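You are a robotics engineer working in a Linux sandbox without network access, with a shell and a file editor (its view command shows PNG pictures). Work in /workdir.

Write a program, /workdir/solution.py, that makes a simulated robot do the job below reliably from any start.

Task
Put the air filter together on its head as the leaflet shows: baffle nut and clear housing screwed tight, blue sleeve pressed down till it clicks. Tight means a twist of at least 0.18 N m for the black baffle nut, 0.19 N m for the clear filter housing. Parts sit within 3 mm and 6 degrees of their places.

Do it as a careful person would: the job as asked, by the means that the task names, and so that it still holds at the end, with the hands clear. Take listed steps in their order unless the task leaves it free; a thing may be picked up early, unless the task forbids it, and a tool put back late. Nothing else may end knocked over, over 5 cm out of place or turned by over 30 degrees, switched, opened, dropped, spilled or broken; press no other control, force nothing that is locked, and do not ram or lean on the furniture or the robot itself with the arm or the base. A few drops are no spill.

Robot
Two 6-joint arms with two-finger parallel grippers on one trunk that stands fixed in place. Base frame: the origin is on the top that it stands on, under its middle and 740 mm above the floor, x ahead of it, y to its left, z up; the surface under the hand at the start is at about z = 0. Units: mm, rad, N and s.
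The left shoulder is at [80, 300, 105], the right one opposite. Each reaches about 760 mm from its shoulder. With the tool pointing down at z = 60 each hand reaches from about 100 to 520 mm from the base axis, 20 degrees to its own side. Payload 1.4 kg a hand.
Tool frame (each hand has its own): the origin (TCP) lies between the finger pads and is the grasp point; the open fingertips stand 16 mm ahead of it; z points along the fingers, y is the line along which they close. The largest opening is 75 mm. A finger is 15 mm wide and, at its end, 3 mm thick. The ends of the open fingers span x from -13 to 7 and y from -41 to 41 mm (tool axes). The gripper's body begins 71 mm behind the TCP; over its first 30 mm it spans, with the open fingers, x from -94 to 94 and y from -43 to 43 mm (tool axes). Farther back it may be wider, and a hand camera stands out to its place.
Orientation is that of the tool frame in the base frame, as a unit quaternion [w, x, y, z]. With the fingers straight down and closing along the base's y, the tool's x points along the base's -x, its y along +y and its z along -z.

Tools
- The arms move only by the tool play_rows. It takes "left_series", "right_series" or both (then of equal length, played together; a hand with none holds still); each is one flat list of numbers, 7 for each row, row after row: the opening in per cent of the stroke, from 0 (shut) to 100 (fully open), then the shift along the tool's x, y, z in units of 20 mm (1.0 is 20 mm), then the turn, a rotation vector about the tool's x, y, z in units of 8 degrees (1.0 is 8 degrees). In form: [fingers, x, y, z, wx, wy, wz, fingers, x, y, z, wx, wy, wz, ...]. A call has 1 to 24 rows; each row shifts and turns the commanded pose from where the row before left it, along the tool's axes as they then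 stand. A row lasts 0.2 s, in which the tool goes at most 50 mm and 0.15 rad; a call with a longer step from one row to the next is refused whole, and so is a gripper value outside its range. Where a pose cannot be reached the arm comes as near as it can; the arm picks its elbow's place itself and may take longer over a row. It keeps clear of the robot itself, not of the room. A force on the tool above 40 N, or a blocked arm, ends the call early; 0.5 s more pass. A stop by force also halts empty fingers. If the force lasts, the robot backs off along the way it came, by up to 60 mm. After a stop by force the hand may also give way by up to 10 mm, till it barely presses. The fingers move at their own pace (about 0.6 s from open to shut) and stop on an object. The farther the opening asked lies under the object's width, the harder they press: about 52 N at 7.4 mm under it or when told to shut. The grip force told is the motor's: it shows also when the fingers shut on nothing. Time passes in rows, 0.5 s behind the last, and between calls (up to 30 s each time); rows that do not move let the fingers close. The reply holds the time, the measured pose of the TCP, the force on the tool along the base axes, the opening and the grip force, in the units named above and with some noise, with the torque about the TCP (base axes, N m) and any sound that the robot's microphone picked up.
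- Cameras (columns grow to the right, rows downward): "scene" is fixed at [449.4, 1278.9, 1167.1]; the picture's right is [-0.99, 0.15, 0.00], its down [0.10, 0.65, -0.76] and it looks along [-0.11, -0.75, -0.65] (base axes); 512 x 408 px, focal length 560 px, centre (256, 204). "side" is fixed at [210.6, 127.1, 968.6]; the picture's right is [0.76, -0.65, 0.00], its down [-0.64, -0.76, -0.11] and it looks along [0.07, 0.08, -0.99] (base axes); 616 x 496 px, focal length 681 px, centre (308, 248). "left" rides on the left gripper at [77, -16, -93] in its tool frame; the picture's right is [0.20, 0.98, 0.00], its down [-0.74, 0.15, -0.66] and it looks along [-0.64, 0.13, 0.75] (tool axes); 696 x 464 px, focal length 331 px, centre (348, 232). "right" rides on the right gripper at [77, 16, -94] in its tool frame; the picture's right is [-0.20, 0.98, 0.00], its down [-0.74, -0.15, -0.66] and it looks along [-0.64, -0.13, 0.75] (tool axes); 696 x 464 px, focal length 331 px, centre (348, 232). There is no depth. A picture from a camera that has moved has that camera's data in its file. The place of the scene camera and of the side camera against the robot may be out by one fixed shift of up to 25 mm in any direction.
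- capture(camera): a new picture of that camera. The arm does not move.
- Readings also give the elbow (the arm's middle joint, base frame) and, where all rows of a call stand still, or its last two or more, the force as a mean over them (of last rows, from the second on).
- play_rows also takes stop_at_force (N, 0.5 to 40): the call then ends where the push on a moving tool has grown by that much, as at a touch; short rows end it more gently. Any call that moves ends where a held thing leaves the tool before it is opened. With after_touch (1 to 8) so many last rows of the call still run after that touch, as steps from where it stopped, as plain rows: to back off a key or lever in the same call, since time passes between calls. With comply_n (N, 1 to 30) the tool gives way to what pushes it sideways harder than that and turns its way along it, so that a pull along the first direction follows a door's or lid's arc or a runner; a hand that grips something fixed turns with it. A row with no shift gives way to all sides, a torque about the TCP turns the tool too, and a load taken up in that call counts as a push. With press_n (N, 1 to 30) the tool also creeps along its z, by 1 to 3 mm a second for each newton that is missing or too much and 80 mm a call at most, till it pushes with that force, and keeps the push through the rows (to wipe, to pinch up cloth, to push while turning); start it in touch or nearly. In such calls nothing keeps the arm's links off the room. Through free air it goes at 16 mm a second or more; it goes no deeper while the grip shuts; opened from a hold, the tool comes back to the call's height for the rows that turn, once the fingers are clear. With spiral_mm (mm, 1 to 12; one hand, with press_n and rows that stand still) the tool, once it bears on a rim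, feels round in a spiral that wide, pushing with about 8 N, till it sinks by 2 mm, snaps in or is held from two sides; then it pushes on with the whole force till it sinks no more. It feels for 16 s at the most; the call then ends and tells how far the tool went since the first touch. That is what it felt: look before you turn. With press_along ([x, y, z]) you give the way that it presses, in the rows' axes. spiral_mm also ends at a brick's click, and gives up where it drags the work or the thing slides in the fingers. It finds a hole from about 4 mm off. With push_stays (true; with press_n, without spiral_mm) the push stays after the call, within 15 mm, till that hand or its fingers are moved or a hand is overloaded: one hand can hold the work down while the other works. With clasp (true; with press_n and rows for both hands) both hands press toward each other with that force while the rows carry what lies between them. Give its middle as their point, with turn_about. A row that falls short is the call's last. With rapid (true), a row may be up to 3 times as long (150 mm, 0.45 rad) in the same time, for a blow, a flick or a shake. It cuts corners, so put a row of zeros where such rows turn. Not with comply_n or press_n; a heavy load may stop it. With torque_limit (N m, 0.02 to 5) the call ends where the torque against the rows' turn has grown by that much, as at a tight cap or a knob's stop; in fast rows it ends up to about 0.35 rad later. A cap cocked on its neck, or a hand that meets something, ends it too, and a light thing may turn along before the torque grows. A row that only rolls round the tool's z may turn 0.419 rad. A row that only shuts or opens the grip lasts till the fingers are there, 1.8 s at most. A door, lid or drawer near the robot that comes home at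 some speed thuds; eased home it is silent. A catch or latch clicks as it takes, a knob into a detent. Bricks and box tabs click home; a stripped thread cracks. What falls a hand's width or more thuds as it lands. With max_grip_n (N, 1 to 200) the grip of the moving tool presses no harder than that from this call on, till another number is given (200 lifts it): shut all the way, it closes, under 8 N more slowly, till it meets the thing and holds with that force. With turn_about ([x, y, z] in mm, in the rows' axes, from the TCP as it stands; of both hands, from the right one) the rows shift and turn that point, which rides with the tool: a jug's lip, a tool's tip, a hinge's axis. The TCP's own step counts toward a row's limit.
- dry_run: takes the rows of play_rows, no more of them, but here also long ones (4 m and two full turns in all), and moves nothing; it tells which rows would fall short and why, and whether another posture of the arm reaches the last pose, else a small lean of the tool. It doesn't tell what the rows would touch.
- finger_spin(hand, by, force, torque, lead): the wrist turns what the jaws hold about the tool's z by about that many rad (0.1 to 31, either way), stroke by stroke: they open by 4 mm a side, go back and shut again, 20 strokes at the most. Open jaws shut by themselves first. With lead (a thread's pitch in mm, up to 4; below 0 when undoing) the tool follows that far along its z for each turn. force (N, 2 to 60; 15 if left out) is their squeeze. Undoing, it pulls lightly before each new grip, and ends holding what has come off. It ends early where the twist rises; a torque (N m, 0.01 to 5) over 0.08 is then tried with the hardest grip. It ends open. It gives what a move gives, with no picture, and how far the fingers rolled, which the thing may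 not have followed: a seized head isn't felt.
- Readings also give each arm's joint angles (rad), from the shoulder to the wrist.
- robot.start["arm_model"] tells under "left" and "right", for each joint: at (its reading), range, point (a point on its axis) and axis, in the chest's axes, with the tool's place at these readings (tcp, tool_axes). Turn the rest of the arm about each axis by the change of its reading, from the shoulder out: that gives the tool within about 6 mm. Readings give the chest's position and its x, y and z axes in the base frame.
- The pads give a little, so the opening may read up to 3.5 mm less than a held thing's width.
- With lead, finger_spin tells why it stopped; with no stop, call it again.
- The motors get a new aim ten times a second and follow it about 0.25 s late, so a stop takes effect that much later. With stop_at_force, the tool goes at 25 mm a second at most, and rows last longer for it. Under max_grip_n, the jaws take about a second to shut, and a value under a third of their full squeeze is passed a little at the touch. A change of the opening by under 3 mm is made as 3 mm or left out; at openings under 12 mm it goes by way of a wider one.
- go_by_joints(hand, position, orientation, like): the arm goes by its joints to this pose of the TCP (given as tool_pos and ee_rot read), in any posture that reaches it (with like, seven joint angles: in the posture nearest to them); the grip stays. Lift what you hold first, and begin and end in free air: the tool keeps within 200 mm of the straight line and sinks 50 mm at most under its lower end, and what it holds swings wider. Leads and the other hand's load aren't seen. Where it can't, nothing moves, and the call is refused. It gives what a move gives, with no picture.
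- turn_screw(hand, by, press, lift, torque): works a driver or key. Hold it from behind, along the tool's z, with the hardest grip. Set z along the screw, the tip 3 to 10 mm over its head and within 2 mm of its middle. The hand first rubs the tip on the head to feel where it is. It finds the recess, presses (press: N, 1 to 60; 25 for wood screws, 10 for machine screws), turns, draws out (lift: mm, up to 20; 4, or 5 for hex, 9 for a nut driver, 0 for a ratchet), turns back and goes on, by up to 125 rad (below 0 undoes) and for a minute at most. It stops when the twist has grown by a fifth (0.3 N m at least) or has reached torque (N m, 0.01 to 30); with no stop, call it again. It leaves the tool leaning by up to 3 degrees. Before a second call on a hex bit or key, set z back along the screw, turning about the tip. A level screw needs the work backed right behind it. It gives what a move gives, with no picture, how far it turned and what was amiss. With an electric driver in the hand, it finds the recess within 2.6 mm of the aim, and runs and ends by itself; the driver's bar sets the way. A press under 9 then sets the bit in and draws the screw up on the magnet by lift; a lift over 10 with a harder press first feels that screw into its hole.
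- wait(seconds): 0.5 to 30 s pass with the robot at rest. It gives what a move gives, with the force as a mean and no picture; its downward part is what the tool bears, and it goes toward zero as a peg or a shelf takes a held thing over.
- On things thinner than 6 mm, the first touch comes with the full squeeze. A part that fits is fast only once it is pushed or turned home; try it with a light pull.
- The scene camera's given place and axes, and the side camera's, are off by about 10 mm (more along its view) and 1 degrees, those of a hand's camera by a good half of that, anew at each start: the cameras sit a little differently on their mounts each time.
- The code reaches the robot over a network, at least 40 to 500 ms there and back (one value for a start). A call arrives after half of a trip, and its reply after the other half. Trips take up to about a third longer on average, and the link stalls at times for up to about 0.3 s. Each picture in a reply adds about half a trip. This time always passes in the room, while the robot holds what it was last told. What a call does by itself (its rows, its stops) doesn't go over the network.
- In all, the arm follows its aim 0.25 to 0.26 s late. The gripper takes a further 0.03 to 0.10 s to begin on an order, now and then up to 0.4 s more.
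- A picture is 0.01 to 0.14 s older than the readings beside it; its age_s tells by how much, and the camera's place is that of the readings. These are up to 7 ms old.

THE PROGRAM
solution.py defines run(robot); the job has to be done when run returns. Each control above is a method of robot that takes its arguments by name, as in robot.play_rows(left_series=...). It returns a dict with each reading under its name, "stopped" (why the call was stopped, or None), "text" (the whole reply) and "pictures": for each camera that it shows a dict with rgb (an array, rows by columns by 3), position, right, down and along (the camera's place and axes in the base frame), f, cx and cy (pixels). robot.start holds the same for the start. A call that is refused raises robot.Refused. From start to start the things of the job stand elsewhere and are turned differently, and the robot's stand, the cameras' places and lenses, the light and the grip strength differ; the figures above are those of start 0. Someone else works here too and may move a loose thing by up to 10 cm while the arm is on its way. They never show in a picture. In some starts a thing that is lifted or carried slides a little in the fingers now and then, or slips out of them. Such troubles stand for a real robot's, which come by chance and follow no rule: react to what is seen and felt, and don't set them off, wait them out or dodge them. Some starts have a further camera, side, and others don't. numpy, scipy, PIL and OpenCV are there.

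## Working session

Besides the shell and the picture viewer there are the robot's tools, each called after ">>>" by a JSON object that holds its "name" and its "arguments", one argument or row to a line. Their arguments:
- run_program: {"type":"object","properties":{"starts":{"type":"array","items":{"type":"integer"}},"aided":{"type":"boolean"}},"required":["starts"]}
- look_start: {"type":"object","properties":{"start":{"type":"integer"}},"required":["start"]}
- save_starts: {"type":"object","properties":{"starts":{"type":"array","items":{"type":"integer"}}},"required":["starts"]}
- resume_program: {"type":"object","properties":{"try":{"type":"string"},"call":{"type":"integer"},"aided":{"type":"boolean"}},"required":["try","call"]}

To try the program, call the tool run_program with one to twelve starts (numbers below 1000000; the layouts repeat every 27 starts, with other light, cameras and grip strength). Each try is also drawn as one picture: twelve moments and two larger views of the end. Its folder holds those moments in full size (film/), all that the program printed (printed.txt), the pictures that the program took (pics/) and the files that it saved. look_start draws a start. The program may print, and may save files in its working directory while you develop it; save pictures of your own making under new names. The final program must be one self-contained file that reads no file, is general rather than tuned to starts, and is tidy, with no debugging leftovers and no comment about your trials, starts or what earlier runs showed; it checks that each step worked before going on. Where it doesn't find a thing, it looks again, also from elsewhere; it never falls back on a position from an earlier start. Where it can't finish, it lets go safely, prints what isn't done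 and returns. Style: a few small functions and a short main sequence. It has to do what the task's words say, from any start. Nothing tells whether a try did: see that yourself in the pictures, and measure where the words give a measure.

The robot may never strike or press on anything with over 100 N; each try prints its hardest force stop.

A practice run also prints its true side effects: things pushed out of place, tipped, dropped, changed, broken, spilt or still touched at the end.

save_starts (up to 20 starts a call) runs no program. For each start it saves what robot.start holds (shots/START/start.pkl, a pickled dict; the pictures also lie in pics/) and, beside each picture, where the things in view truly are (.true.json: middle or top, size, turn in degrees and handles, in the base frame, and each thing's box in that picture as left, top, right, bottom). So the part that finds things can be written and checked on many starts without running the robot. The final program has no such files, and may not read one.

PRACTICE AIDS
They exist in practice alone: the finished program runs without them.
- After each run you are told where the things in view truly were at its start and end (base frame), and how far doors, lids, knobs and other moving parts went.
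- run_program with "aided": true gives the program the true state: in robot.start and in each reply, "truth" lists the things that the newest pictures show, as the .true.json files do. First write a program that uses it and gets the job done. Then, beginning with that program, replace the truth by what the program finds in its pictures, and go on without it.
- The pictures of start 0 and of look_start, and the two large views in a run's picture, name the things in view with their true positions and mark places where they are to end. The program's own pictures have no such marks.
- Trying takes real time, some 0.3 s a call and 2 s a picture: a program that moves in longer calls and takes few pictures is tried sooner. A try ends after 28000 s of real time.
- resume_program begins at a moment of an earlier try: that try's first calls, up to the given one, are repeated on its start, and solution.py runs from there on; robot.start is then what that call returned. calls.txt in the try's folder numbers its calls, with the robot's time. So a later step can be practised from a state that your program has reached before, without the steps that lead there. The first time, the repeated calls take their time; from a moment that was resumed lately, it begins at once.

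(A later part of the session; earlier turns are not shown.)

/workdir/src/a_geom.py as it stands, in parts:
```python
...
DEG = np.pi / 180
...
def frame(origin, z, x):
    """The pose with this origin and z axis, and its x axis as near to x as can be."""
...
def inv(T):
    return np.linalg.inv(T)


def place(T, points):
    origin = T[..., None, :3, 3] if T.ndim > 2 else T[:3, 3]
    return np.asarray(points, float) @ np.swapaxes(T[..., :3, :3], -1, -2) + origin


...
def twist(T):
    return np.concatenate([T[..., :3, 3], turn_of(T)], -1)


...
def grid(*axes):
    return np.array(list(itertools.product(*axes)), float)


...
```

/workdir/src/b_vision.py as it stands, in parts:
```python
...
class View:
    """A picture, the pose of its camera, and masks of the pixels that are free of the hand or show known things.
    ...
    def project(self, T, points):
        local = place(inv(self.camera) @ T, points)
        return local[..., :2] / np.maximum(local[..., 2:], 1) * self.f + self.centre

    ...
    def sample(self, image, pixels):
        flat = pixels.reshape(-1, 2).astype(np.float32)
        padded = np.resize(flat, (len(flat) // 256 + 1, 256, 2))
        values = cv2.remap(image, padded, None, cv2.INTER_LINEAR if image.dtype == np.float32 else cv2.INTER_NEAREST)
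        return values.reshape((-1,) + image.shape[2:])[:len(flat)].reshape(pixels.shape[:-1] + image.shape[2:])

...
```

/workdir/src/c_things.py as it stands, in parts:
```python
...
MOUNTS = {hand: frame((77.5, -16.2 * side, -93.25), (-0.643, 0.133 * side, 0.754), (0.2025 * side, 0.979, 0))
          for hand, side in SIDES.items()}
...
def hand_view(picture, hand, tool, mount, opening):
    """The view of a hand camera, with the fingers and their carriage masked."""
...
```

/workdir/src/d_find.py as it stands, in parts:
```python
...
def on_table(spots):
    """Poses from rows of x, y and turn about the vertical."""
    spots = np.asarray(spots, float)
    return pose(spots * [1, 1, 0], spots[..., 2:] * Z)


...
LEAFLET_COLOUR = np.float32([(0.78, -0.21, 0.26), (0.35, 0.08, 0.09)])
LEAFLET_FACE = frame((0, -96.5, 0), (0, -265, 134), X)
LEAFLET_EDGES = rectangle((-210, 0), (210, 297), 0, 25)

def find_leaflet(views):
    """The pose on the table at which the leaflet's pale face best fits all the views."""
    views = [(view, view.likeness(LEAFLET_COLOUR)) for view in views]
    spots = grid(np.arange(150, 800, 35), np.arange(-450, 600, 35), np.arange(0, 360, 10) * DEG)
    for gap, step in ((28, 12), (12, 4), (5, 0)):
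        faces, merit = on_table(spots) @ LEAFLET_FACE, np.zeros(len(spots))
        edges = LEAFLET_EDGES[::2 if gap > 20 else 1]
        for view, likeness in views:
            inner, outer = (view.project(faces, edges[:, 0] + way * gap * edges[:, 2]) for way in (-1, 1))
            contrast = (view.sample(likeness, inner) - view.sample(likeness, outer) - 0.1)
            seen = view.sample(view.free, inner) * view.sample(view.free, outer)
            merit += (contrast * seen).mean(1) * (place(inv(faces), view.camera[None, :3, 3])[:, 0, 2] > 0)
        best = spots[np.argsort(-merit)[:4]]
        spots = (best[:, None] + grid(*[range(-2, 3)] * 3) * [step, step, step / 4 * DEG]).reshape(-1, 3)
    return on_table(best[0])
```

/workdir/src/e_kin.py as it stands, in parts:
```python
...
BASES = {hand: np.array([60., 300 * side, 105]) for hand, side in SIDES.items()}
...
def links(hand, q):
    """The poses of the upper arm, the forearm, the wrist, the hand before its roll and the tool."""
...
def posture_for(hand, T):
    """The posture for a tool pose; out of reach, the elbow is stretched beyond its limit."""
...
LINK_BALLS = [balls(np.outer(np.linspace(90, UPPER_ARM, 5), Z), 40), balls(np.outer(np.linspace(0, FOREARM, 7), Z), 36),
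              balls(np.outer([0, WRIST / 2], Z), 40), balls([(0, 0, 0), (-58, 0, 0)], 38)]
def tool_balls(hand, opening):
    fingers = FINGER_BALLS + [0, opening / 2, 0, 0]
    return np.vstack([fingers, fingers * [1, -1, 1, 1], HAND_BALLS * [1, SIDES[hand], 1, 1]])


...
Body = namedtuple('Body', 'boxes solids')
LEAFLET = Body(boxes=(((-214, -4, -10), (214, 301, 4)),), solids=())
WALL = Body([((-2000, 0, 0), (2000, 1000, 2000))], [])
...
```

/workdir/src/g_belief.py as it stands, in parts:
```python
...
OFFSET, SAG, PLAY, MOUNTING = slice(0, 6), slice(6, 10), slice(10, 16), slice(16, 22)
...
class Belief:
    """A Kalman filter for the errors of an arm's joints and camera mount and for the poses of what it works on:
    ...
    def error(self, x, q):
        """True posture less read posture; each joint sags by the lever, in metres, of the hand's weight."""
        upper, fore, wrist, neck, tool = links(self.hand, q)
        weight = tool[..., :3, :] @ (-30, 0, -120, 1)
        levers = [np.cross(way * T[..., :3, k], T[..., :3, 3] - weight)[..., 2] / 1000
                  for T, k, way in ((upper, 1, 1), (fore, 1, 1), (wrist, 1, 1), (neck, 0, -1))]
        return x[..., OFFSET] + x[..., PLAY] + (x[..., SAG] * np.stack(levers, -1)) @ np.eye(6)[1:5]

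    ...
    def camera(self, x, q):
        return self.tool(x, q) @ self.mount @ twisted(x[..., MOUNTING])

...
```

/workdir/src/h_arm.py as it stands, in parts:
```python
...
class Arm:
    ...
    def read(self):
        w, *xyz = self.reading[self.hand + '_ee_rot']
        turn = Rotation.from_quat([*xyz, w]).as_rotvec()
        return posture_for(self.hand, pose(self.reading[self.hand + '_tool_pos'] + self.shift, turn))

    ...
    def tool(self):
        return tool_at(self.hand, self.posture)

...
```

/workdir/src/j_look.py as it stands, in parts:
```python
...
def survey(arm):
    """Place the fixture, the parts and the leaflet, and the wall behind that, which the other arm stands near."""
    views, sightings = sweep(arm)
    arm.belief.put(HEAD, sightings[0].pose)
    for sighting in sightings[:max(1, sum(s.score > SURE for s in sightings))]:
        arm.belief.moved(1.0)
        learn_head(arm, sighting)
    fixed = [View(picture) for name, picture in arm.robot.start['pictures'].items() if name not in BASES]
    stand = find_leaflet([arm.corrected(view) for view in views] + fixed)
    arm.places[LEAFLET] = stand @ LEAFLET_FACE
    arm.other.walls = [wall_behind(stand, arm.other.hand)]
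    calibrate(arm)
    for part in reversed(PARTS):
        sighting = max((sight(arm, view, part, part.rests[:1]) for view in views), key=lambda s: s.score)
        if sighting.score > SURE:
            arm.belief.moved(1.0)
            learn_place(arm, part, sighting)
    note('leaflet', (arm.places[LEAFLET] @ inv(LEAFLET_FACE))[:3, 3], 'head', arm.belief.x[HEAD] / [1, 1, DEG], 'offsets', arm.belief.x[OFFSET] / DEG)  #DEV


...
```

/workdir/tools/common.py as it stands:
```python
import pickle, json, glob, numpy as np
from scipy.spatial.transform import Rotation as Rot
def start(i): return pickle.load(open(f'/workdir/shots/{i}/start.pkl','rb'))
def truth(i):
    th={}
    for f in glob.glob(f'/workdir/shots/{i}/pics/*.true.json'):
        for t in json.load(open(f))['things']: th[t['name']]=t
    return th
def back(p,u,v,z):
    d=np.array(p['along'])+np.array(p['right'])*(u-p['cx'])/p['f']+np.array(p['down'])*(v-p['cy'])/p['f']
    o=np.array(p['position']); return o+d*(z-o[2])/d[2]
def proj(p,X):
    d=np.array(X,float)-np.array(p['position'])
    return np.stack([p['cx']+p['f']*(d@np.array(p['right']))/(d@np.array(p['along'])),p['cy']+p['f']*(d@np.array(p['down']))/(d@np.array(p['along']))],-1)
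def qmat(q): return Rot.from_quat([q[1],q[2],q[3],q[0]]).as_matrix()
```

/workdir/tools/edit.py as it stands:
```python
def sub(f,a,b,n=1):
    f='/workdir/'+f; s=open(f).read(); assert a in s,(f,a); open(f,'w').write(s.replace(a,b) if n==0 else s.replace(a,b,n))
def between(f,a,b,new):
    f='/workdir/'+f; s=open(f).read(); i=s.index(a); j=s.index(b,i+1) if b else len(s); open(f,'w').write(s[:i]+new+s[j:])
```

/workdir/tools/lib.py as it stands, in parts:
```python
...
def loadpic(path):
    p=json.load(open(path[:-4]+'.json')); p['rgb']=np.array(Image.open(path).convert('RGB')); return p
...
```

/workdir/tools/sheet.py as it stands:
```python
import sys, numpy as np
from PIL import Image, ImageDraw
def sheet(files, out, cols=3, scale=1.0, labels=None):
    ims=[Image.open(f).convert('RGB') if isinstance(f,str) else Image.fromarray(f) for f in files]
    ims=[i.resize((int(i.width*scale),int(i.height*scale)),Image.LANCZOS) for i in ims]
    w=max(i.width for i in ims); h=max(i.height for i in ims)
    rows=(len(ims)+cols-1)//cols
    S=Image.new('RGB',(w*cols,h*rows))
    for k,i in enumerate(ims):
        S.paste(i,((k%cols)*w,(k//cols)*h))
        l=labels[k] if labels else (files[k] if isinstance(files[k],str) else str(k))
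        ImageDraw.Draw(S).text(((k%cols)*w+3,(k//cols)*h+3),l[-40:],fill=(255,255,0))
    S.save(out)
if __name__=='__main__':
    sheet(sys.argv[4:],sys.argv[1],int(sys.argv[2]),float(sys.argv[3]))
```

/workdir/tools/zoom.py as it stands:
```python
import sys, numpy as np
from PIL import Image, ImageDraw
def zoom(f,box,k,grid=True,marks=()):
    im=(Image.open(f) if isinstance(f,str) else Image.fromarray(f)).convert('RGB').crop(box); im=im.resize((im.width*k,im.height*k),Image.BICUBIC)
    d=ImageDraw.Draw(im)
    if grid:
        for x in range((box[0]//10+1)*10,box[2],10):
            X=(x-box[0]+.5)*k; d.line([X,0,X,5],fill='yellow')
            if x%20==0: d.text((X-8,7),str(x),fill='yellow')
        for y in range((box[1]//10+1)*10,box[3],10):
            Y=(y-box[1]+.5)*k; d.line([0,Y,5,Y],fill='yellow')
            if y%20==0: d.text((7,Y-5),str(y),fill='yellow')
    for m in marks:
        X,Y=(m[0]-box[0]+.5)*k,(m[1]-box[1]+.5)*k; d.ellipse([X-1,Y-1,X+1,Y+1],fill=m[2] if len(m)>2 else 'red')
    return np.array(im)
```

>>> {"name": "run_program", "arguments": {
  "starts": [348,349,351,352,353,354,355,356,357,358,359,360]
}}

```text
start 348: the program ran to its end; ended at 629 s after 348 calls; force stops 0; side effects: none; picture: runs/048_start348/film.png
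truly, at the start (base frame, mm): white swirl ring middle [257.0, 58.0, 5.0], turned -101.0 degrees; bronze filter element middle [244.0, -68.0, 16.0], turned -126.0 degrees; black baffle nut middle [554.0, 223.0, 6.0], turned -142.0 degrees; clear filter housing middle [489.0, 82.0, 23.0], turned 22.0 degrees; blue guard sleeve middle [479.0, 272.0, 31.0], turned -166.0 degrees; filter leaflet middle [540.0, -58.0, 133.0], turned -136.0 degrees
truly, at the end (base frame, mm): white swirl ring middle [359.0, 158.0, 71.0], turned -81.0 degrees; bronze filter element middle [358.0, 158.0, 92.0], turned -81.0 degrees; black baffle nut middle [359.0, 158.0, 114.0], turned 43.0 degrees; clear filter housing middle [359.0, 158.0, 106.0], turned 89.0 degrees; blue guard sleeve middle [359.0, 158.0, 87.0], turned 166.0 degrees; filter leaflet middle [540.0, -58.0, 133.0], turned -136.0 degrees

start 349: the program ran to its end; ended at 574 s after 330 calls; force stops 0; side effects: none; picture: runs/048_start349/film.png
truly, at the start (base frame, mm): white swirl ring middle [208.0, 89.0, 5.0], turned 164.0 degrees; bronze filter element middle [155.0, -91.0, 16.0], turned -125.0 degrees; black baffle nut middle [494.0, 197.0, 6.0], turned -76.0 degrees; clear filter housing middle [293.0, 26.0, 23.0], turned -152.0 degrees; blue guard sleeve middle [430.0, 383.0, 31.0], turned -41.0 degrees; filter leaflet middle [496.0, -59.0, 133.0], turned -128.0 degrees
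truly, at the end (base frame, mm): white swirl ring middle [358.0, 158.0, 71.0], turned -163.0 degrees; bronze filter element middle [358.0, 158.0, 92.0], turned -46.0 degrees; black baffle nut middle [359.0, 158.0, 114.0], turned 121.0 degrees; clear filter housing middle [359.0, 158.0, 106.0], turned 8.0 degrees; blue guard sleeve middle [359.0, 158.0, 87.0], turned -80.0 degrees; filter leaflet middle [496.0, -59.0, 133.0], turned -128.0 degrees
filter element: it has been moved
filter element: it is no longer in its place

start 351: the program ran to its end; ended at 649 s after 316 calls; force stops 0; side effects: none; picture: runs/048_start351/film.png
truly, at the start (base frame, mm): white swirl ring middle [380.0, 115.0, 5.0], turned 38.0 degrees; bronze filter element middle [316.0, 58.0, 16.0], turned -77.0 degrees; black baffle nut middle [367.0, 257.0, 6.0], turned -124.0 degrees; clear filter housing middle [206.0, -4.0, 23.0], turned 88.0 degrees; blue guard sleeve middle [154.0, 212.0, 31.0], turned 130.0 degrees; filter leaflet middle [473.0, -25.0, 133.0], turned -140.0 degrees; green pane middle [666.0, 571.0, 21.0], turned -135.0 degrees
truly, at the end (base frame, mm): white swirl ring middle [253.0, 122.0, 71.0], turned 33.0 degrees; bronze filter element middle [252.0, 122.0, 92.0], turned -92.0 degrees; black baffle nut middle [252.0, 122.0, 114.0], turned 51.0 degrees; clear filter housing middle [252.0, 122.0, 106.0], turned 101.0 degrees; blue guard sleeve middle [252.0, 122.0, 87.0], turned 103.0 degrees; filter leaflet middle [473.0, -25.0, 133.0], turned -140.0 degrees

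start 352: the program ran to its end; ended at 679 s after 383 calls; force stops 0; side effects: none; picture: runs/048_start352/film.png
truly, at the start (base frame, mm): white swirl ring middle [243.0, -1.0, 5.0], turned -14.0 degrees; bronze filter element middle [287.0, 235.0, 16.0], turned 0.0 degrees; black baffle nut middle [392.0, 68.0, 6.0], turned 62.0 degrees; clear filter housing middle [379.0, -158.0, 23.0], turned 74.0 degrees; blue guard sleeve middle [115.0, 80.0, 31.0], turned -169.0 degrees; filter leaflet middle [567.0, -15.0, 133.0], turned -84.0 degrees
truly, at the end (base frame, mm): white swirl ring middle [292.0, 115.0, 71.0], turned 3.0 degrees; bronze filter element middle [292.0, 115.0, 92.0], turned 63.0 degrees; black baffle nut middle [292.0, 115.0, 114.0], turned -138.0 degrees; clear filter housing middle [292.0, 115.0, 106.0], turned 43.0 degrees; blue guard sleeve middle [292.0, 115.0, 87.0], turned -151.0 degrees; filter leaflet middle [567.0, -15.0, 133.0], turned -84.0 degrees
filter element: it has been moved
filter element: it is no longer in its place
filter element: it slipped out of the fingers

start 353: the program ran to its end; ended at 606 s after 333 calls; force stops 0; side effects: none; picture: runs/048_start353/film.png
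truly, at the start (base frame, mm): white swirl ring middle [237.0, 203.0, 5.0], turned -84.0 degrees; bronze filter element middle [173.0, 161.0, 16.0], turned 62.0 degrees; black baffle nut middle [381.0, 247.0, 6.0], turned 5.0 degrees; clear filter housing middle [238.0, -44.0, 23.0], turned 152.0 degrees; blue guard sleeve middle [616.0, 246.0, 31.0], turned -116.0 degrees; filter leaflet middle [476.0, -99.0, 133.0], turned -143.0 degrees; green pane middle [737.0, 571.0, 21.0], turned -135.0 degrees
truly, at the end (base frame, mm): white swirl ring middle [323.0, 122.0, 71.0], turned -100.0 degrees; bronze filter element middle [323.0, 122.0, 92.0], turned 47.0 degrees; black baffle nut middle [323.0, 122.0, 114.0], turned 177.0 degrees; clear filter housing middle [323.0, 122.0, 106.0], turned 51.0 degrees; blue guard sleeve middle [323.0, 122.0, 87.0], turned -156.0 degrees; filter leaflet middle [476.0, -99.0, 133.0], turned -143.0 degrees

start 354: the program ran to its end; ended at 585 s after 317 calls; force stops 0; side effects: none; picture: runs/048_start354/film.png
truly, at the start (base frame, mm): white swirl ring middle [560.0, 381.0, 5.0], turned 166.0 degrees; bronze filter element middle [255.0, -129.0, 16.0], turned 67.0 degrees; black baffle nut middle [236.0, 301.0, 6.0], turned 148.0 degrees; clear filter housing middle [234.0, 169.0, 23.0], turned 154.0 degrees; blue guard sleeve middle [400.0, 44.0, 31.0], turned 19.0 degrees; filter leaflet middle [619.0, -14.0, 133.0], turned -143.0 degrees
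truly, at the end (base frame, mm): white swirl ring middle [358.0, 158.0, 71.0], turned 126.0 degrees; bronze filter element middle [358.0, 157.0, 92.0], turned 113.0 degrees; black baffle nut middle [359.0, 158.0, 114.0], turned -63.0 degrees; clear filter housing middle [359.0, 158.0, 106.0], turned 60.0 degrees; blue guard sleeve middle [359.0, 158.0, 87.0], turned 28.0 degrees; filter leaflet middle [619.0, -14.0, 133.0], turned -143.0 degrees

start 355: the program ran to its end; ended at 728 s after 344 calls; force stops 0; side effects: none; picture: runs/048_start355/film.png
truly, at the start (base frame, mm): white swirl ring middle [198.0, 98.0, 5.0], turned 122.0 degrees; bronze filter element middle [430.0, 59.0, 16.0], turned -104.0 degrees; black baffle nut middle [555.0, 453.0, 6.0], turned -112.0 degrees; clear filter housing middle [194.0, -35.0, 23.0], turned -14.0 degrees; blue guard sleeve middle [247.0, 217.0, 31.0], turned 134.0 degrees; filter leaflet middle [584.0, -23.0, 133.0], turned -133.0 degrees
truly, at the end (base frame, mm): white swirl ring middle [359.0, 157.0, 71.0], turned -90.0 degrees; bronze filter element middle [359.0, 158.0, 92.0], turned -95.0 degrees; black baffle nut middle [359.0, 158.0, 114.0], turned 47.0 degrees; clear filter housing middle [359.0, 158.0, 106.0], turned 67.0 degrees; blue guard sleeve middle [359.0, 158.0, 87.0], turned 105.0 degrees; filter leaflet middle [584.0, -23.0, 133.0], turned -133.0 degrees
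swirl ring: it has been moved
swirl ring: it is no longer in its place

start 356: the program ran to its end; ended at 622 s after 359 calls; force stops 0; side effects: none; picture: runs/048_start356/film.png
truly, at the start (base frame, mm): white swirl ring middle [352.0, -72.0, 5.0], turned -132.0 degrees; bronze filter element middle [60.0, -63.0, 16.0], turned -178.0 degrees; black baffle nut middle [243.0, 160.0, 6.0], turned -31.0 degrees; clear filter housing middle [264.0, -113.0, 23.0], turned -54.0 degrees; blue guard sleeve middle [358.0, 182.0, 31.0], turned -86.0 degrees; filter leaflet middle [529.0, -112.0, 133.0], turned -133.0 degrees; green pane middle [666.0, 501.0, 21.0], turned -135.0 degrees; white pane middle [725.0, 560.0, 21.0], turned -135.0 degrees
truly, at the end (base frame, mm): white swirl ring middle [253.0, 52.0, 71.0], turned -170.0 degrees; bronze filter element middle [253.0, 52.0, 92.0], turned 16.0 degrees; black baffle nut middle [252.0, 52.0, 114.0], turned 178.0 degrees; clear filter housing middle [252.0, 52.0, 106.0], turned 66.0 degrees; blue guard sleeve middle [252.0, 52.0, 87.0], turned -113.0 degrees; filter leaflet middle [529.0, -112.0, 133.0], turned -133.0 degrees
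filter housing: it is no longer in its place

start 357: the program ran to its end; ended at 573 s after 321 calls; force stops 0; side effects: none; picture: runs/048_start357/film.png
truly, at the start (base frame, mm): white swirl ring middle [300.0, 233.0, 5.0], turned 139.0 degrees; bronze filter element middle [333.0, 281.0, 16.0], turned 113.0 degrees; black baffle nut middle [514.0, 319.0, 6.0], turned -82.0 degrees; clear filter housing middle [107.0, -87.0, 23.0], turned -31.0 degrees; blue guard sleeve middle [409.0, 342.0, 31.0], turned -46.0 degrees; filter leaflet middle [502.0, -85.0, 133.0], turned -135.0 degrees
truly, at the end (base frame, mm): white swirl ring middle [359.0, 157.0, 71.0], turned 137.0 degrees; bronze filter element middle [359.0, 158.0, 92.0], turned 86.0 degrees; black baffle nut middle [359.0, 158.0, 114.0], turned 82.0 degrees; clear filter housing middle [359.0, 158.0, 106.0], turned 64.0 degrees; blue guard sleeve middle [359.0, 158.0, 87.0], turned -84.0 degrees; filter leaflet middle [502.0, -85.0, 133.0], turned -135.0 degrees

start 358: the program ran to its end; ended at 652 s after 322 calls; force stops 0; side effects: none; picture: runs/048_start358/film.png
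truly, at the start (base frame, mm): white swirl ring middle [456.0, 318.0, 5.0], turned 28.0 degrees; bronze filter element middle [427.0, 23.0, 16.0], turned -108.0 degrees; black baffle nut middle [481.0, 235.0, 6.0], turned -106.0 degrees; clear filter housing middle [239.0, 225.0, 23.0], turned 26.0 degrees; blue guard sleeve middle [302.0, 4.0, 31.0], turned 65.0 degrees; filter leaflet middle [589.0, -13.0, 133.0], turned -135.0 degrees
truly, at the end (base frame, mm): white swirl ring middle [358.0, 158.0, 71.0], turned 2.0 degrees; bronze filter element middle [358.0, 158.0, 92.0], turned -99.0 degrees; black baffle nut middle [359.0, 158.0, 114.0], turned 64.0 degrees; clear filter housing middle [359.0, 158.0, 106.0], turned 33.0 degrees; blue guard sleeve middle [359.0, 158.0, 87.0], turned 87.0 degrees; filter leaflet middle [589.0, -13.0, 133.0], turned -135.0 degrees
baffle nut: it has been moved
baffle nut: it is no longer in its place

start 359: the program ran to its end; ended at 627 s after 342 calls; force stops 0; side effects: none; picture: runs/048_start359/film.png
truly, at the start (base frame, mm): white swirl ring middle [449.0, 278.0, 5.0], turned 40.0 degrees; bronze filter element middle [182.0, 130.0, 16.0], turned 97.0 degrees; black baffle nut middle [316.0, 223.0, 6.0], turned 167.0 degrees; clear filter housing middle [269.0, -77.0, 23.0], turned -132.0 degrees; blue guard sleeve middle [427.0, 201.0, 31.0], turned -48.0 degrees; filter leaflet middle [498.0, -155.0, 133.0], turned -131.0 degrees; green pane middle [701.0, 536.0, 21.0], turned -135.0 degrees
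truly, at the end (base frame, mm): white swirl ring middle [288.0, 87.0, 71.0], turned -36.0 degrees; bronze filter element middle [288.0, 87.0, 92.0], turned 70.0 degrees; black baffle nut middle [288.0, 87.0, 114.0], turned -19.0 degrees; clear filter housing middle [288.0, 87.0, 106.0], turned -9.0 degrees; blue guard sleeve middle [288.0, 87.0, 87.0], turned -75.0 degrees; filter leaflet middle [498.0, -155.0, 133.0], turned -131.0 degrees
filter element: it has been moved
filter element: it is no longer in its place

start 360: the program ran to its end; ended at 793 s after 433 calls; force stops 0; side effects: none; picture: runs/048_start360/film.png
truly, at the start (base frame, mm): white swirl ring middle [297.0, 253.0, 5.0], turned -27.0 degrees; bronze filter element middle [293.0, 33.0, 16.0], turned -116.0 degrees; black baffle nut middle [439.0, 99.0, 6.0], turned -151.0 degrees; clear filter housing middle [194.0, 147.0, 23.0], turned 22.0 degrees; blue guard sleeve middle [391.0, 308.0, 31.0], turned 138.0 degrees; filter leaflet middle [547.0, -36.0, 133.0], turned -130.0 degrees
truly, at the end (base frame, mm): white swirl ring middle [359.0, 158.0, 71.0], turned -41.0 degrees; bronze filter element middle [358.0, 157.0, 92.0], turned -95.0 degrees; black baffle nut middle [359.0, 158.0, 114.0], turned 45.0 degrees; clear filter housing middle [359.0, 158.0, 106.0], turned -120.0 degrees; blue guard sleeve middle [359.0, 158.0, 87.0], turned 111.0 degrees; filter leaflet middle [548.0, -37.0, 133.0], turned -131.0 degrees
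filter housing: it stands elsewhere
filter housing: it stands elsewhere
```

```bash
cd /workdir && sed -n '/CHECKPOINT done_nut/,/CHECKPOINT over_housing/p' runs/048_start360/log.txt | grep -E "PLAN|travel|TROUBLE|confirm|   at|press_n" | sed -E 's/ +/ /g; s/filter //' | cut -c1-150; grep -m1 "^leaflet" runs/048_start360/log.txt; awk '/^#/{for(i=1;i<=NF;i++) if($i=="F"){f=sqrt($(i+1)^2+$(i+2)^2+$(i+3)^2); if(f>12 && $0!~/press_n/) print substr($0,1,120)}}' runs/048_start360/log.txt | head
```

```text
PLAN left housing -8.0 tilt 90 [[ -0.11 -0.99 0. ]
travel left [ 0.86 -0.02 1.88 1.28 1.57 -0.31] 2 short 0
 confirm 0.67 [174.83 188.78 23.05]
 at housing [195.27 142.24 23.4 ]
travel left [-0.1 0.56 1.29 1.08 1.53 -1.77] 4 short 0
#214 t=418 l play_r8 press_n=2 [504.2 377.5 38.7] F -0.8 -0.2 1.0 M -0.03 0.02 -0.05 op 45.5 35.6 
PLAN left housing -3.8 tilt -45 
travel left [0.16 0.51 1.42 1.06 2.37 1.65] 4 short 0
 confirm 0.60 [503.79 437.77 23.46]
 at housing [497.23 385.32 23.4 ]
TROUBLE housing it stands elsewhere
PLAN left housing -4.4 tilt 55 
travel left [ 0.23 0.75 1.11 1.35 2.18 -1.45] 4 short 0
 confirm 0.72 [502.71 433.15 22.77]
 at housing [497.41 382.92 23.4 ]
travel left [ 0.4 -0.37 2.12 0.43 1.53 -0.04] 4 short 0
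leaflet [543. -46.  -0.] head [359.5  155.39  45.61] offsets [ 0.   -0.49 -0.74 -4.2   1.31  2.34]
```

View /workdir/runs/048_start360/film.png

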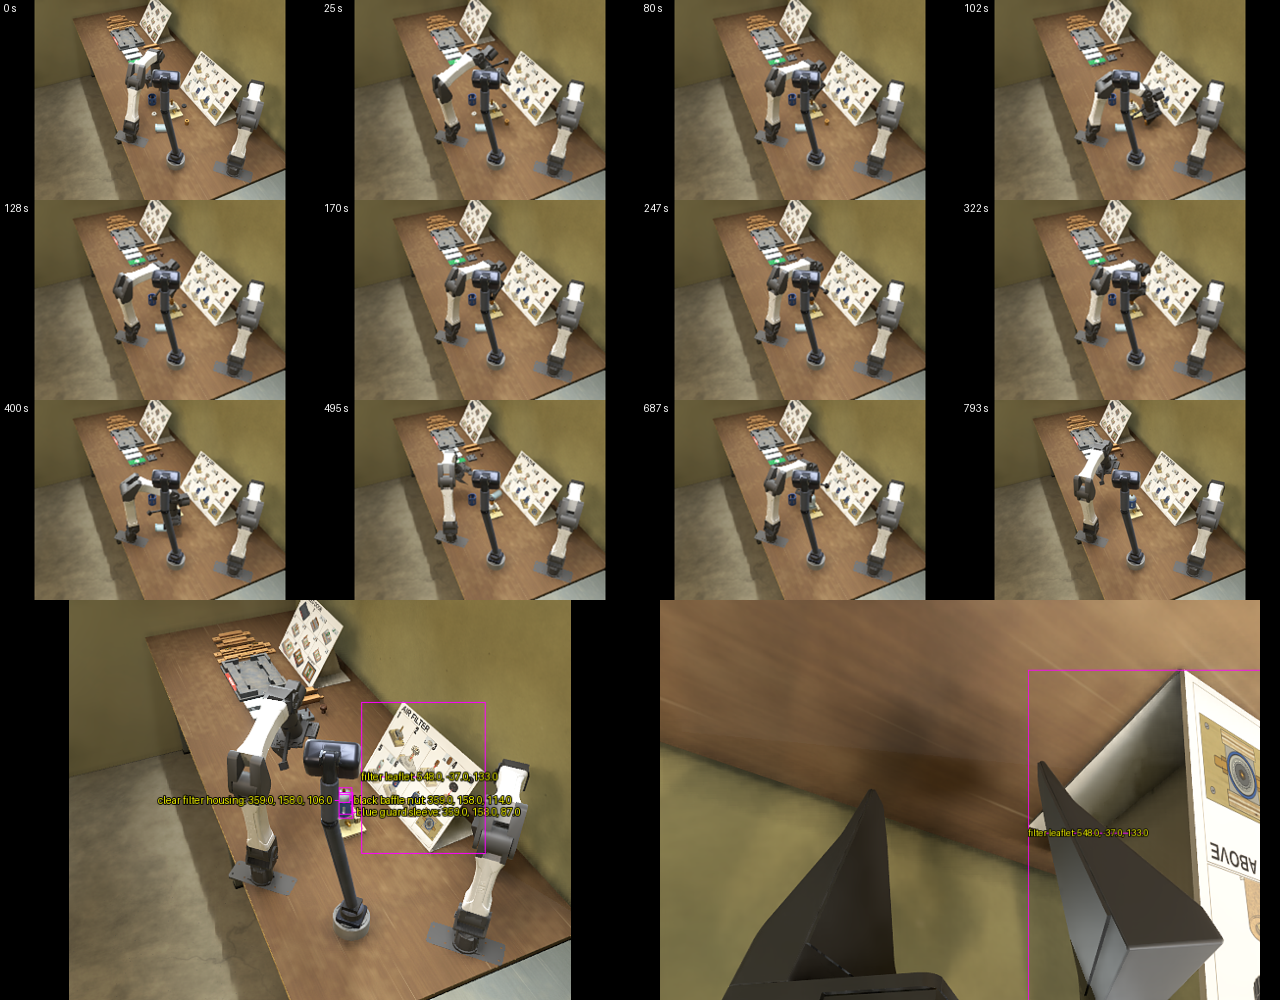

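```bash
cd /workdir && cat /tmp/t1.py | head -30; cat > /tmp/a7.py <<'EOF'
exec(open('/workdir/tools/lib.py').read())
E=[]
for d in sorted(glob.glob('runs/04[68]_*')):
    n=int(d.split('start')[1]); L=truth(n%27)['filter leaflet']; T=on_table([*L['centre'][:2],L['yaw']*DEG])
    B=pickle.load(open(d+'/ck_survey.pkl','rb'))['places']['leaflet']@inv(LEAFLET_FACE)
    e=twist(inv(T)@B); E.append([e[0],e[1],e[5]/DEG])
E=np.array(E); print(E.T.round(0)); print(E.mean(0),E.std(0))
EOF
python3 /tmp/a7.py
```

```text
exec(open('/workdir/tools/lib.py').read())
import time
for n in (eval(sys.argv[1])):
    a,b,F=fake(n); teleport(a,HIGH); line=f'{n:2d}'; t0=time.time()
    for part in PARTS:
        m=plan_move(a,part,a); tag=''
        if m.merit==-np.inf: teleport(b,HIGH); m=plan_move(a,part,a); tag="R"
        line+=f' | {m.merit:5.1f} {m.tilt/DEG:4.0f} '+tag+('via'+('L' if m.spot[2,2]==0 else 'U') if m.spot is not None else '    ')
        del a.places[part]; on_head(part,True)
        if part in PARTS[2:]:
            t,s,l=plan_stroke(a,part,raised(a.places[F],part.seat+1)); line+=f' ({t/DEG:.0f},{l/DEG:.0f})'
    print(line,'%.0fs'%(time.time()-t0),flush=True)
[[10. -2. -2.  8.  1.  4. 12. -1. -5. -3.  5.  7. -6. -1. -2. -4.  9. 18.  4.  6.  1. -2. 23. 10.]
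 [ 3.  2.  3.  5.  6.  3.  1.  3. -9. -0.  4.  3. -2. -1.  3. -1. -0.  1.  6. -1.  4.  4.  3.  3.]
 [-2. -0.  1. -0. -0. -0.  1.  1. -2. -0. -1. -0. -0.  0. -0. -0. -1.  0. -1. -1.  1.  1. -0. -2.]]
[ 3.72  1.84 -0.21] [7.31 3.12 0.91]
```

```bash
cd /workdir && cat > /tmp/a8.py <<'EOF'
exec(open('/workdir/tools/lib.py').read())
from multiprocessing import Pool
NOM={h:b.copy() for h,b in BASES.items()}
def load(d):
    n=int(d.split('start')[1]); ck=pickle.load(open(d+'/ck_survey.pkl','rb')); b=Belief('left'); b.__dict__.update(ck['arms'][0]['belief']); b.x[PLAY]=0
    fs=[f for f in sorted(glob.glob(d+'/pics/*_left.png')) if int(f.split('/')[-1][:3])<=ck['calls']+1][4:]
    views=[]
    for f in fs:
        p=loadpic(f); BASES['left'][:]=NOM['left']; q=posture_for('left',frame(p['position'],p['along'],p['right'])@inv(MOUNTS['left']))
        BASES['left'][:]=NOM['left']+ck['arms'][0]['shift']; v=hand_view(p,'left',b.tool(b.x,q),b.mount,0); v.camera=b.camera(b.x,q); views.append(v)
    fixed=[View(loadpic(f)) for f in glob.glob(d+'/pics/000_s*.png')]
    L=truth(n%27)['filter leaflet']; return views,fixed,on_table([*L['centre'][:2],L['yaw']*DEG])
def fl(views,fixed,w):
    views=[(v,v.likeness(LEAFLET_COLOUR),k) for vs,k in ((views,1),(fixed,w)) for v in vs]
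    spots = grid(np.arange(150, 800, 35), np.arange(-450, 600, 35), np.arange(0, 360, 10) * DEG)
    for gap, step in ((28, 12), (12, 4), (5, 0)):
        faces, merit = on_table(spots) @ LEAFLET_FACE, np.zeros(len(spots))
        edges = LEAFLET_EDGES[::2 if gap > 20 else 1]
        for view, likeness,k in views:
            inner, outer = (view.project(faces, edges[:, 0] + way * gap * edges[:, 2]) for way in (-1, 1))
            contrast = (view.sample(likeness, inner) - view.sample(likeness, outer) - 0.1)
            seen = view.sample(view.free, inner) * view.sample(view.free, outer)
            merit += (1 if gap>20 else k)*(contrast * seen).mean(1) * (place(inv(faces), view.camera[None, :3, 3])[:, 0, 2] > 0)
        best = spots[np.argsort(-merit)[:4]]
        spots = (best[:, None] + grid(*[range(-2, 3)] * 3) * [step, step, step / 4 * DEG]).reshape(-1, 3)
    return on_table(best[0])
def one(d):
    views,fixed,T=load(d); out=[]
    for vs,w in ((views[:5],1),(views[:5],.2),(views,1),(views,.2),(views,0)):
        e=twist(inv(T)@fl(vs,fixed,w)); out.append([e[0],e[1],e[5]/DEG])
    return out
if __name__=='__main__':
    with Pool(2) as P: E=np.array(P.map(one,sorted(glob.glob('runs/04[68]_*'))))
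    for k in range(E.shape[1]): print(k,E[:,k,0].round(0).astype(int),E[:,k].mean(0),E[:,k].std(0),np.abs(E[:,k]).max(0))
EOF
time python3 /tmp/a8.py | sed -E 's/ +/ /g'
```

```text
0 [-1 7 0 0 1 8 12 4 2 1 -3 7 3 -1 3 -5 5 18 1 3 1 3 23 2] [3.96 1.84 0.04] [6.21 2.46 0.73] [22.87 6.36 2. ]
1 [-1 6 0 0 1 7 6 4 2 1 -1 7 3 7 3 -4 5 7 1 3 1 3 -1 2] [ 2.66 1.64 -0.04] [3.12 2.4 0.73] [7.36 6.36 2. ]
2 [ 0 7 0 0 1 8 12 4 2 1 -3 7 3 -1 3 -4 5 18 1 4 1 3 1 2] [3.15 1.87 0.04] [4.73 2.46 0.73] [18.4 6.36 2. ]
3 [ 0 6 0 0 1 7 6 4 2 1 -1 7 3 2 3 -1 5 7 1 4 1 -2 -1 2] [ 2.4 1.63 -0.08] [2.89 2.34 0.7 ] [7.36 6.36 2. ]
4 [ 0 6 0 0 -2 7 1 4 2 1 -1 7 3 7 3 -1 0 7 1 4 1 -3 -1 2] [ 2. 1.52 -0.08] [3.01 2.22 0.7 ] [7.36 6.36 2. ]
real	1m17.884s
user	2m24.842s
sys	0m6.717s
```

```bash
cd /workdir && python3 /tmp/t1.py "range(27)" > /tmp/t1_before.txt; cat > /tmp/e1.py <<'EOF'
exec(open('/workdir/tools/edit.py').read())
between('src/d_find.py', 'def find_leaflet(', None, '''def find_leaflet(near, far):
    """The pose on the table at which the leaflet's pale face best fits the views; the far ones count less at last."""
    views = [(view, view.likeness(LEAFLET_COLOUR)) for view in near + far]
    spots = grid(np.arange(150, 800, 35), np.arange(-450, 600, 35), np.arange(0, 360, 10) * DEG)
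    for width, step, trust in ((28, 12, 1), (12, 4, 0.2), (5, 0, 0.2)):
        faces, merit = on_table(spots) @ LEAFLET_FACE, np.zeros(len(spots))
        edges = LEAFLET_EDGES[::2 if width > 20 else 1]
        for view, likeness in views:
            inner, outer = (view.project(faces, edges[:, 0] + way * width * edges[:, 2]) for way in (-1, 1))
            contrast = view.sample(likeness, inner) - view.sample(likeness, outer) - 0.1
            seen = view.sample(view.free, inner) * view.sample(view.free, outer)
            facing = place(inv(faces), view.camera[None, :3, 3])[:, 0, 2] > 0
            merit += (contrast * seen).mean(1) * facing * (trust if view in far else 1)
        best = spots[np.argsort(-merit)[:4]]
        spots = (best[:, None] + grid(*[range(-2, 3)] * 3) * [step, step, step / 4 * DEG]).reshape(-1, 3)
    return on_table(best[0])
''')
sub('src/j_look.py', "for view in views] + fixed)", "for view in views], fixed)")
sub('src/e_kin.py', "LEAFLET = Body(boxes=(((-214, -4, -10), (214, 301, 4)),), solids=())", "LEAFLET = Body(boxes=(((-218, -4, -10), (218, 301, 6)),), solids=())")
EOF
python3 /tmp/e1.py; python3 /tmp/t1.py "range(27)" > /tmp/t1_after.txt; diff <(sed -E 's/ [0-9]+s$//' /tmp/t1_before.txt) <(sed -E 's/ [0-9]+s$//' /tmp/t1_after.txt) | grep '^[<>]' | sed -E 's/ +/ /g' | sort -k2,2n -s | cut -c1-130 | head -44
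```

```text
< 7 | -3.3 7 | -2.5 15 | -2.6 15 (0,240) | -4.2 77 (0,240) | -2.7 30 (0,240)
> 7 | -3.3 7 | -2.6 15 | -2.6 15 (0,240) | -4.2 77 (0,240) | -2.7 30 (0,240)
< 20 | -3.3 15 | -2.6 15 | -2.6 15 (0,240) | -6.8 90 viaL (0,240) | -2.8 45 (0,240)
> 20 | -3.3 15 | -2.6 15 | -2.6 15 (0,240) | -6.8 90 viaL (0,240) | -2.9 45 (0,240)
```

```bash
cd /workdir && cat > /tmp/a9.py <<'EOF'
exec(open('/workdir/tools/lib.py').read())
import re
d='runs/048_start360'; L=truth(9)['filter leaflet']; T=on_table([*L['centre'][:2],L['yaw']*DEG])@LEAFLET_FACE
ck=pickle.load(open(d+'/ck_survey.pkl','rb')); b=Belief('left'); b.__dict__.update(ck['arms'][0]['belief']); sh=ck['arms'][0]['shift']; NOM=BASES['left'].copy()
thin=Body(boxes=(((-210,0,-10),(210,297,0)),),solids=()); out=[]
for f in sorted(glob.glob(d+'/pics/*_left.json')):
    p=json.load(open(f)); BASES['left'][:]=NOM; q=posture_for('left',frame(p['position'],p['along'],p['right'])@inv(MOUNTS['left'])); BASES['left'][:]=NOM+sh
    q=q+b.error(b.x,q); fr=links('left',q); sets=LINK_BALLS+[tool_balls('left',60)]
    g=[(gap(place(inv(T)@F,s[:,:3]),thin)-s[:,3]).min() for F,s in zip(fr,sets)]; out.append((round(min(g)),int(np.argmin(g)),f.split('/')[-1][:3]))
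print(sorted(out)[:10])
EOF
python3 /tmp/a9.py; grep -E "STROKE|CHECKPOINT|INSPECT" runs/048_start360/log.txt | sed -E 's/ +/ /g' | cut -c1-70 | tr '\n' ';'; grep -c "max_grip_n=25" runs/048_start360/log.txt
```

```text
[(39, 4, '117'), (52, 4, '114'), (55, 4, '317'), (70, 4, '314'), (89, 4, '109'), (89, 4, '124'), (100, 3, '264'), (102, 3, '267'), (103, 4, '257'), (104, 3, '275')]
CHECKPOINT survey call 25;CHECKPOINT over_ring call 46;INSPECT swirl ring 0.68 [-0.37 -0.11 66.09 -0.11 0.14 -0. ];CHECKPOINT done_ring call 57;CHECKPOINT over_element call 77;INSPECT filter element 0.80 [-0.13 -0.9 75.69 -0.69 -0.17 0. ];CHECKPOINT done_element call 88;CHECKPOINT over_nut call 109;INSPECT baffle nut 0.69 [ 0.01 -0.1 113.07 0.93 0.13 0. ];STROKE 7.0 204.0;CHECKPOINT stroke_nut call 125;INSPECT baffle nut 0.84 [ -0.7 -0.21 109.38 0.2 -1.45 -0. ];CHECKPOINT done_nut call 193;CHECKPOINT over_housing call 242;INSPECT filter housing 0.24 [ 0.45 0.27 53.37 0.42 -0.32 -0. ];INSPECT filter housing 0.29 [-2.61 -2.06 51.93 -1.63 -1.9 -0.02];CHECKPOINT over_housing call 313;INSPECT filter housing 0.62 [ 0.09 -0.11 60.24 0.42 0.14 0. ];STROKE 0.0 228.0;CHECKPOINT stroke_housing call 336;INSPECT filter housing 0.62 [ 0.15 -0.04 55.35 -0.13 0.12 0. ];CHECKPOINT done_housing call 372;CHECKPOINT over_sleeve call 392;INSPECT guard sleeve 0.93 [-0.23 0.22 58.61 -0.32 -0.54 -0. ];STROKE 0.0 228.0;INSPECT guard sleeve 0.91 [ 0.15 0. 57.67 -0.46 0.41 -0. ];CHECKPOINT done_sleeve call 432;15
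```

```bash
cd /workdir && awk '/^#23[3-9] /{p=1} /^#268 /{exit} p' runs/048_start360/log.txt | sed -E 's/ +/ /g; s/measure filter //; s/ M [-0-9.]+ [-0-9.]+ [-0-9.]+//; s/play_r/p/' | cut -c1-170; sed -n '/^#268/,/over_housing/p' runs/048_start360/log.txt | grep -E "sight|   at|PLAN" | cut -c1-90
```

```text
#233 t=447 l p1 [496.5 376.3 31. ] F 0.5 -0.8 1.2 op 64.4 0.1 
#234 t=448 l p1 max_grip_n=45 [496. 375.7 28.6] F -1.5 0.1 0.6 op 45.8 39.2 
#235 t=449 l p1 [496. 375.8 37.4] F 0.1 0.0 -3.2 op 45.8 39.9 
#236 t=450 l p4 [491.8 329.3 98.8] F -2.8 1.5 -3.5 op 45.8 39.1 
 housing share 0.78 [-0.38 -0.49 -0.04 -0.5 0.07 0.02] chi 1
 housing share 0.78 [-0.47 -0.46 -0.04 -0.43 0.16 0.02] chi 1
travel left [ 0.4 -0.37 2.12 0.43 1.53 -0.04] 4 short 0
#238 t=456 l p19 [352.9 155.4 191.6] rel [ -2.9 0.1 133.2] F 2.6 -0.7 1.7 op 45.8 37.4 
 housing share 0.22 [ 0.05 -0.16 0.04 0.04 -0.01 0. ] chi 0
 housing share 0.35 [ 9.14 -0.07 -4.6 0.03 3.4 0.01] chi 4
 head share 0.00 [ 0. 0. 0. -0. 0. 0.] chi 0
align miss [ -2.94 0.13 133.24]
#240 t=457 l p1 [354. 157.3 188.7] rel [ -1.1 0.4 130.3] F 2.2 -3.0 1.6 op 45.8 38.0 
#241 t=458 l p1 [355. 157.8 189.7] rel [ -0. 0. 131.4] F -3.2 -0.3 -1.7 op 45.8 38.7 
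 housing share 0.21 [ 0.02 -0.2 0.01 0.03 -0. 0. ] chi 0
 housing share 0.30 [-7.81 0.12 -6.28 -0.02 5.79 0.02] chi 4
 head share 0.00 [ 0. 0. 0. -0. -0. -0.] chi 0
align miss [ -0.01 0.02 131.37]
CHECKPOINT over_housing call 242
#243 t=459 l p1 [356.6 157.8 186.7] rel [ 1.2 -1.6 128.4] F 1.4 -1.6 2.3 op 45.8 38.1 
#244 t=460 l p1 [358.2 156.6 185.9] rel [ 1.9 -4.5 127.7] F 2.3 -0.5 4.0 op 45.8 37.7 
#245 t=461 l p2 [358.1 156.5 185.6] rel [ 1.9 -4.5 127.4] F -0.4 1.2 0.8 op 45.8 38.3 
#246 t=470 l p2 press_n=5 spiral_mm=4 [370.2 153.2 145.3] rel [ 9.8 -19.6 87.8] F 4.3 -2.6 4.6 op 45.8 38.2 {'the left tool went since the first touch': [11.8, -4.2, -39.
#247 t=473 l p14 press_n=4 [370.9 152.3 141.7] rel [ 9.9 -21.2 84.3] F 6.1 -2.5 4.8 op 45.8 37.7 
#248 t=477 l p13 press_n=4 [371.4 151.8 140. ] rel [ 10.1 -22.3 82.7] F 6.8 -2.5 4.5 op 45.8 37.7 
#249 t=480 l p12 press_n=4 [371.6 151.7 138.7] rel [ 10.2 -22.8 81.5] F 6.5 -1.7 5.2 op 45.8 37.5 
#250 t=481 l p1 max_grip_n=60 [353.1 159.1 113.8] F -0.4 0.5 1.0 op 64.8 0.0 
way out [24.21 22.13 22.37] [8.21 8.08 8.08]
#251 t=482 l p4 [293.1 188.3 158.4] F -0.8 -2.1 -2.1 op 64.8 0.0 
travel left [ 0.37 -0.09 1.72 1.02 1.53 0.13] 2 short 0
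#252 t=484 l p5 [330.5 170.8 178.5] F -3.7 1.1 -3.5 op 64.8 0.1 
 head share 0.85 [ 0.52 1.4 -0.21 0.11 0. 0.2 ] chi 1
INSPECT filter housing 0.24 [ 0.45 0.27 53.37 0.42 -0.32 -0. ]
INSPECT filter housing 0.29 [-2.61 -2.06 51.93 -1.63 -1.9 -0.02]
travel left [-0.28 0.04 1.81 0.76 1.6 1.7 ] 4 short 0
#254 t=490 l p20 [439.1 377. 151.5] F -2.1 -1.6 -0.1 op 64.8 0.1 
 sight filter housing 0.00 [663.36 495.26 -0.72] 1.0
travel left [-0.62 0.44 1.29 1.03 1.21 1.23] 2 short 0
#256 t=492 l p4 [461.3 482. 160.6] F -5.6 -4.8 -2.9 op 64.8 0.3 
 sight filter housing 0.00 [654.63 541.85 -3.07] 1.0
travel left [-0.38 0.35 1.45 1.02 1.07 0.82] 2 short 0
#258 t=495 l p6 [448.3 348.1 149.5] F -5.1 -2.5 -1.9 op 64.8 0.0 
 sight filter housing 0.00 [617.7 522.71 -14.49] 1.0
travel left [-0.97 -0.18 2.01 0.97 1.16 1.4 ] 2 short 0
#260 t=498 l p10 [286.6 475. 162.1] F 0.4 1.2 1.9 op 64.8 0.1 
 sight filter housing 0.00 [126.85 373.9 7.76] 1.0
travel left [-1.07 0.02 2.19 1.21 0.7 1.29] 2 short 0
#262 t=502 l p7 [274.1 403.6 130. ] F 1.4 -0.4 0.2 op 64.8 0.0 
 sight filter housing 0.00 [ 88.88 234.27 28.59] 0.0
travel left [-0.19 0.57 1.35 1.05 0.74 0.83] 2 short 0
#264 t=506 l p13 [469. 232.6 139.8] F -5.9 -1.3 -1.6 op 64.8 0.0 
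 sight filter housing 0.63 [467.76 195.99 23.09] 0.0
travel left [-0.27 0.62 1.29 1.18 0.76 1.06] 2 short 0
#266 t=510 l p4 [474.1 264.1 132.7] F 0.9 -0.7 -1.6 op 64.8 0.0 
 sight filter housing 0.63 [467.53 196.36 23.38] 0.0
 housing share 0.65 [ 0.49 -0.01 0.19 -0.02 0.06 0.02] chi 0
 at filter housing [513.69 175.58 23.4 ]
PLAN left filter housing -8.9 tilt 115 [[ -0.52 0.86 0. ]
 [388.1 394.05 23.4 ]]
   at filter housing [512.52 173.36  23.4 ]
PLAN left filter housing -3.4 tilt 77 
   at filter housing [362.32 430.8   23.4 ]
PLAN left filter housing -4.0 tilt 65 
   at filter housing [361.47 431.75  23.4 ]
```

```bash
cd /workdir && python3 - <<'EOF'
from PIL import Image
import glob
fs=sorted(glob.glob('runs/048_start360/fits/23[79]_*housing.jpg'))
ims=[Image.open(f).resize((696,464)) for f in (fs[0],fs[-1])]
o=Image.new('RGB',(1392,464)); [o.paste(i,(696*k,0)) for k,i in enumerate(ims)]; o.save('view/s.png'); print(fs)
EOF
```

```text
['runs/048_start360/fits/237_061_housing.jpg', 'runs/048_start360/fits/237_062_housing.jpg', 'runs/048_start360/fits/239_063_housing.jpg', 'runs/048_start360/fits/239_064_housing.jpg']
```

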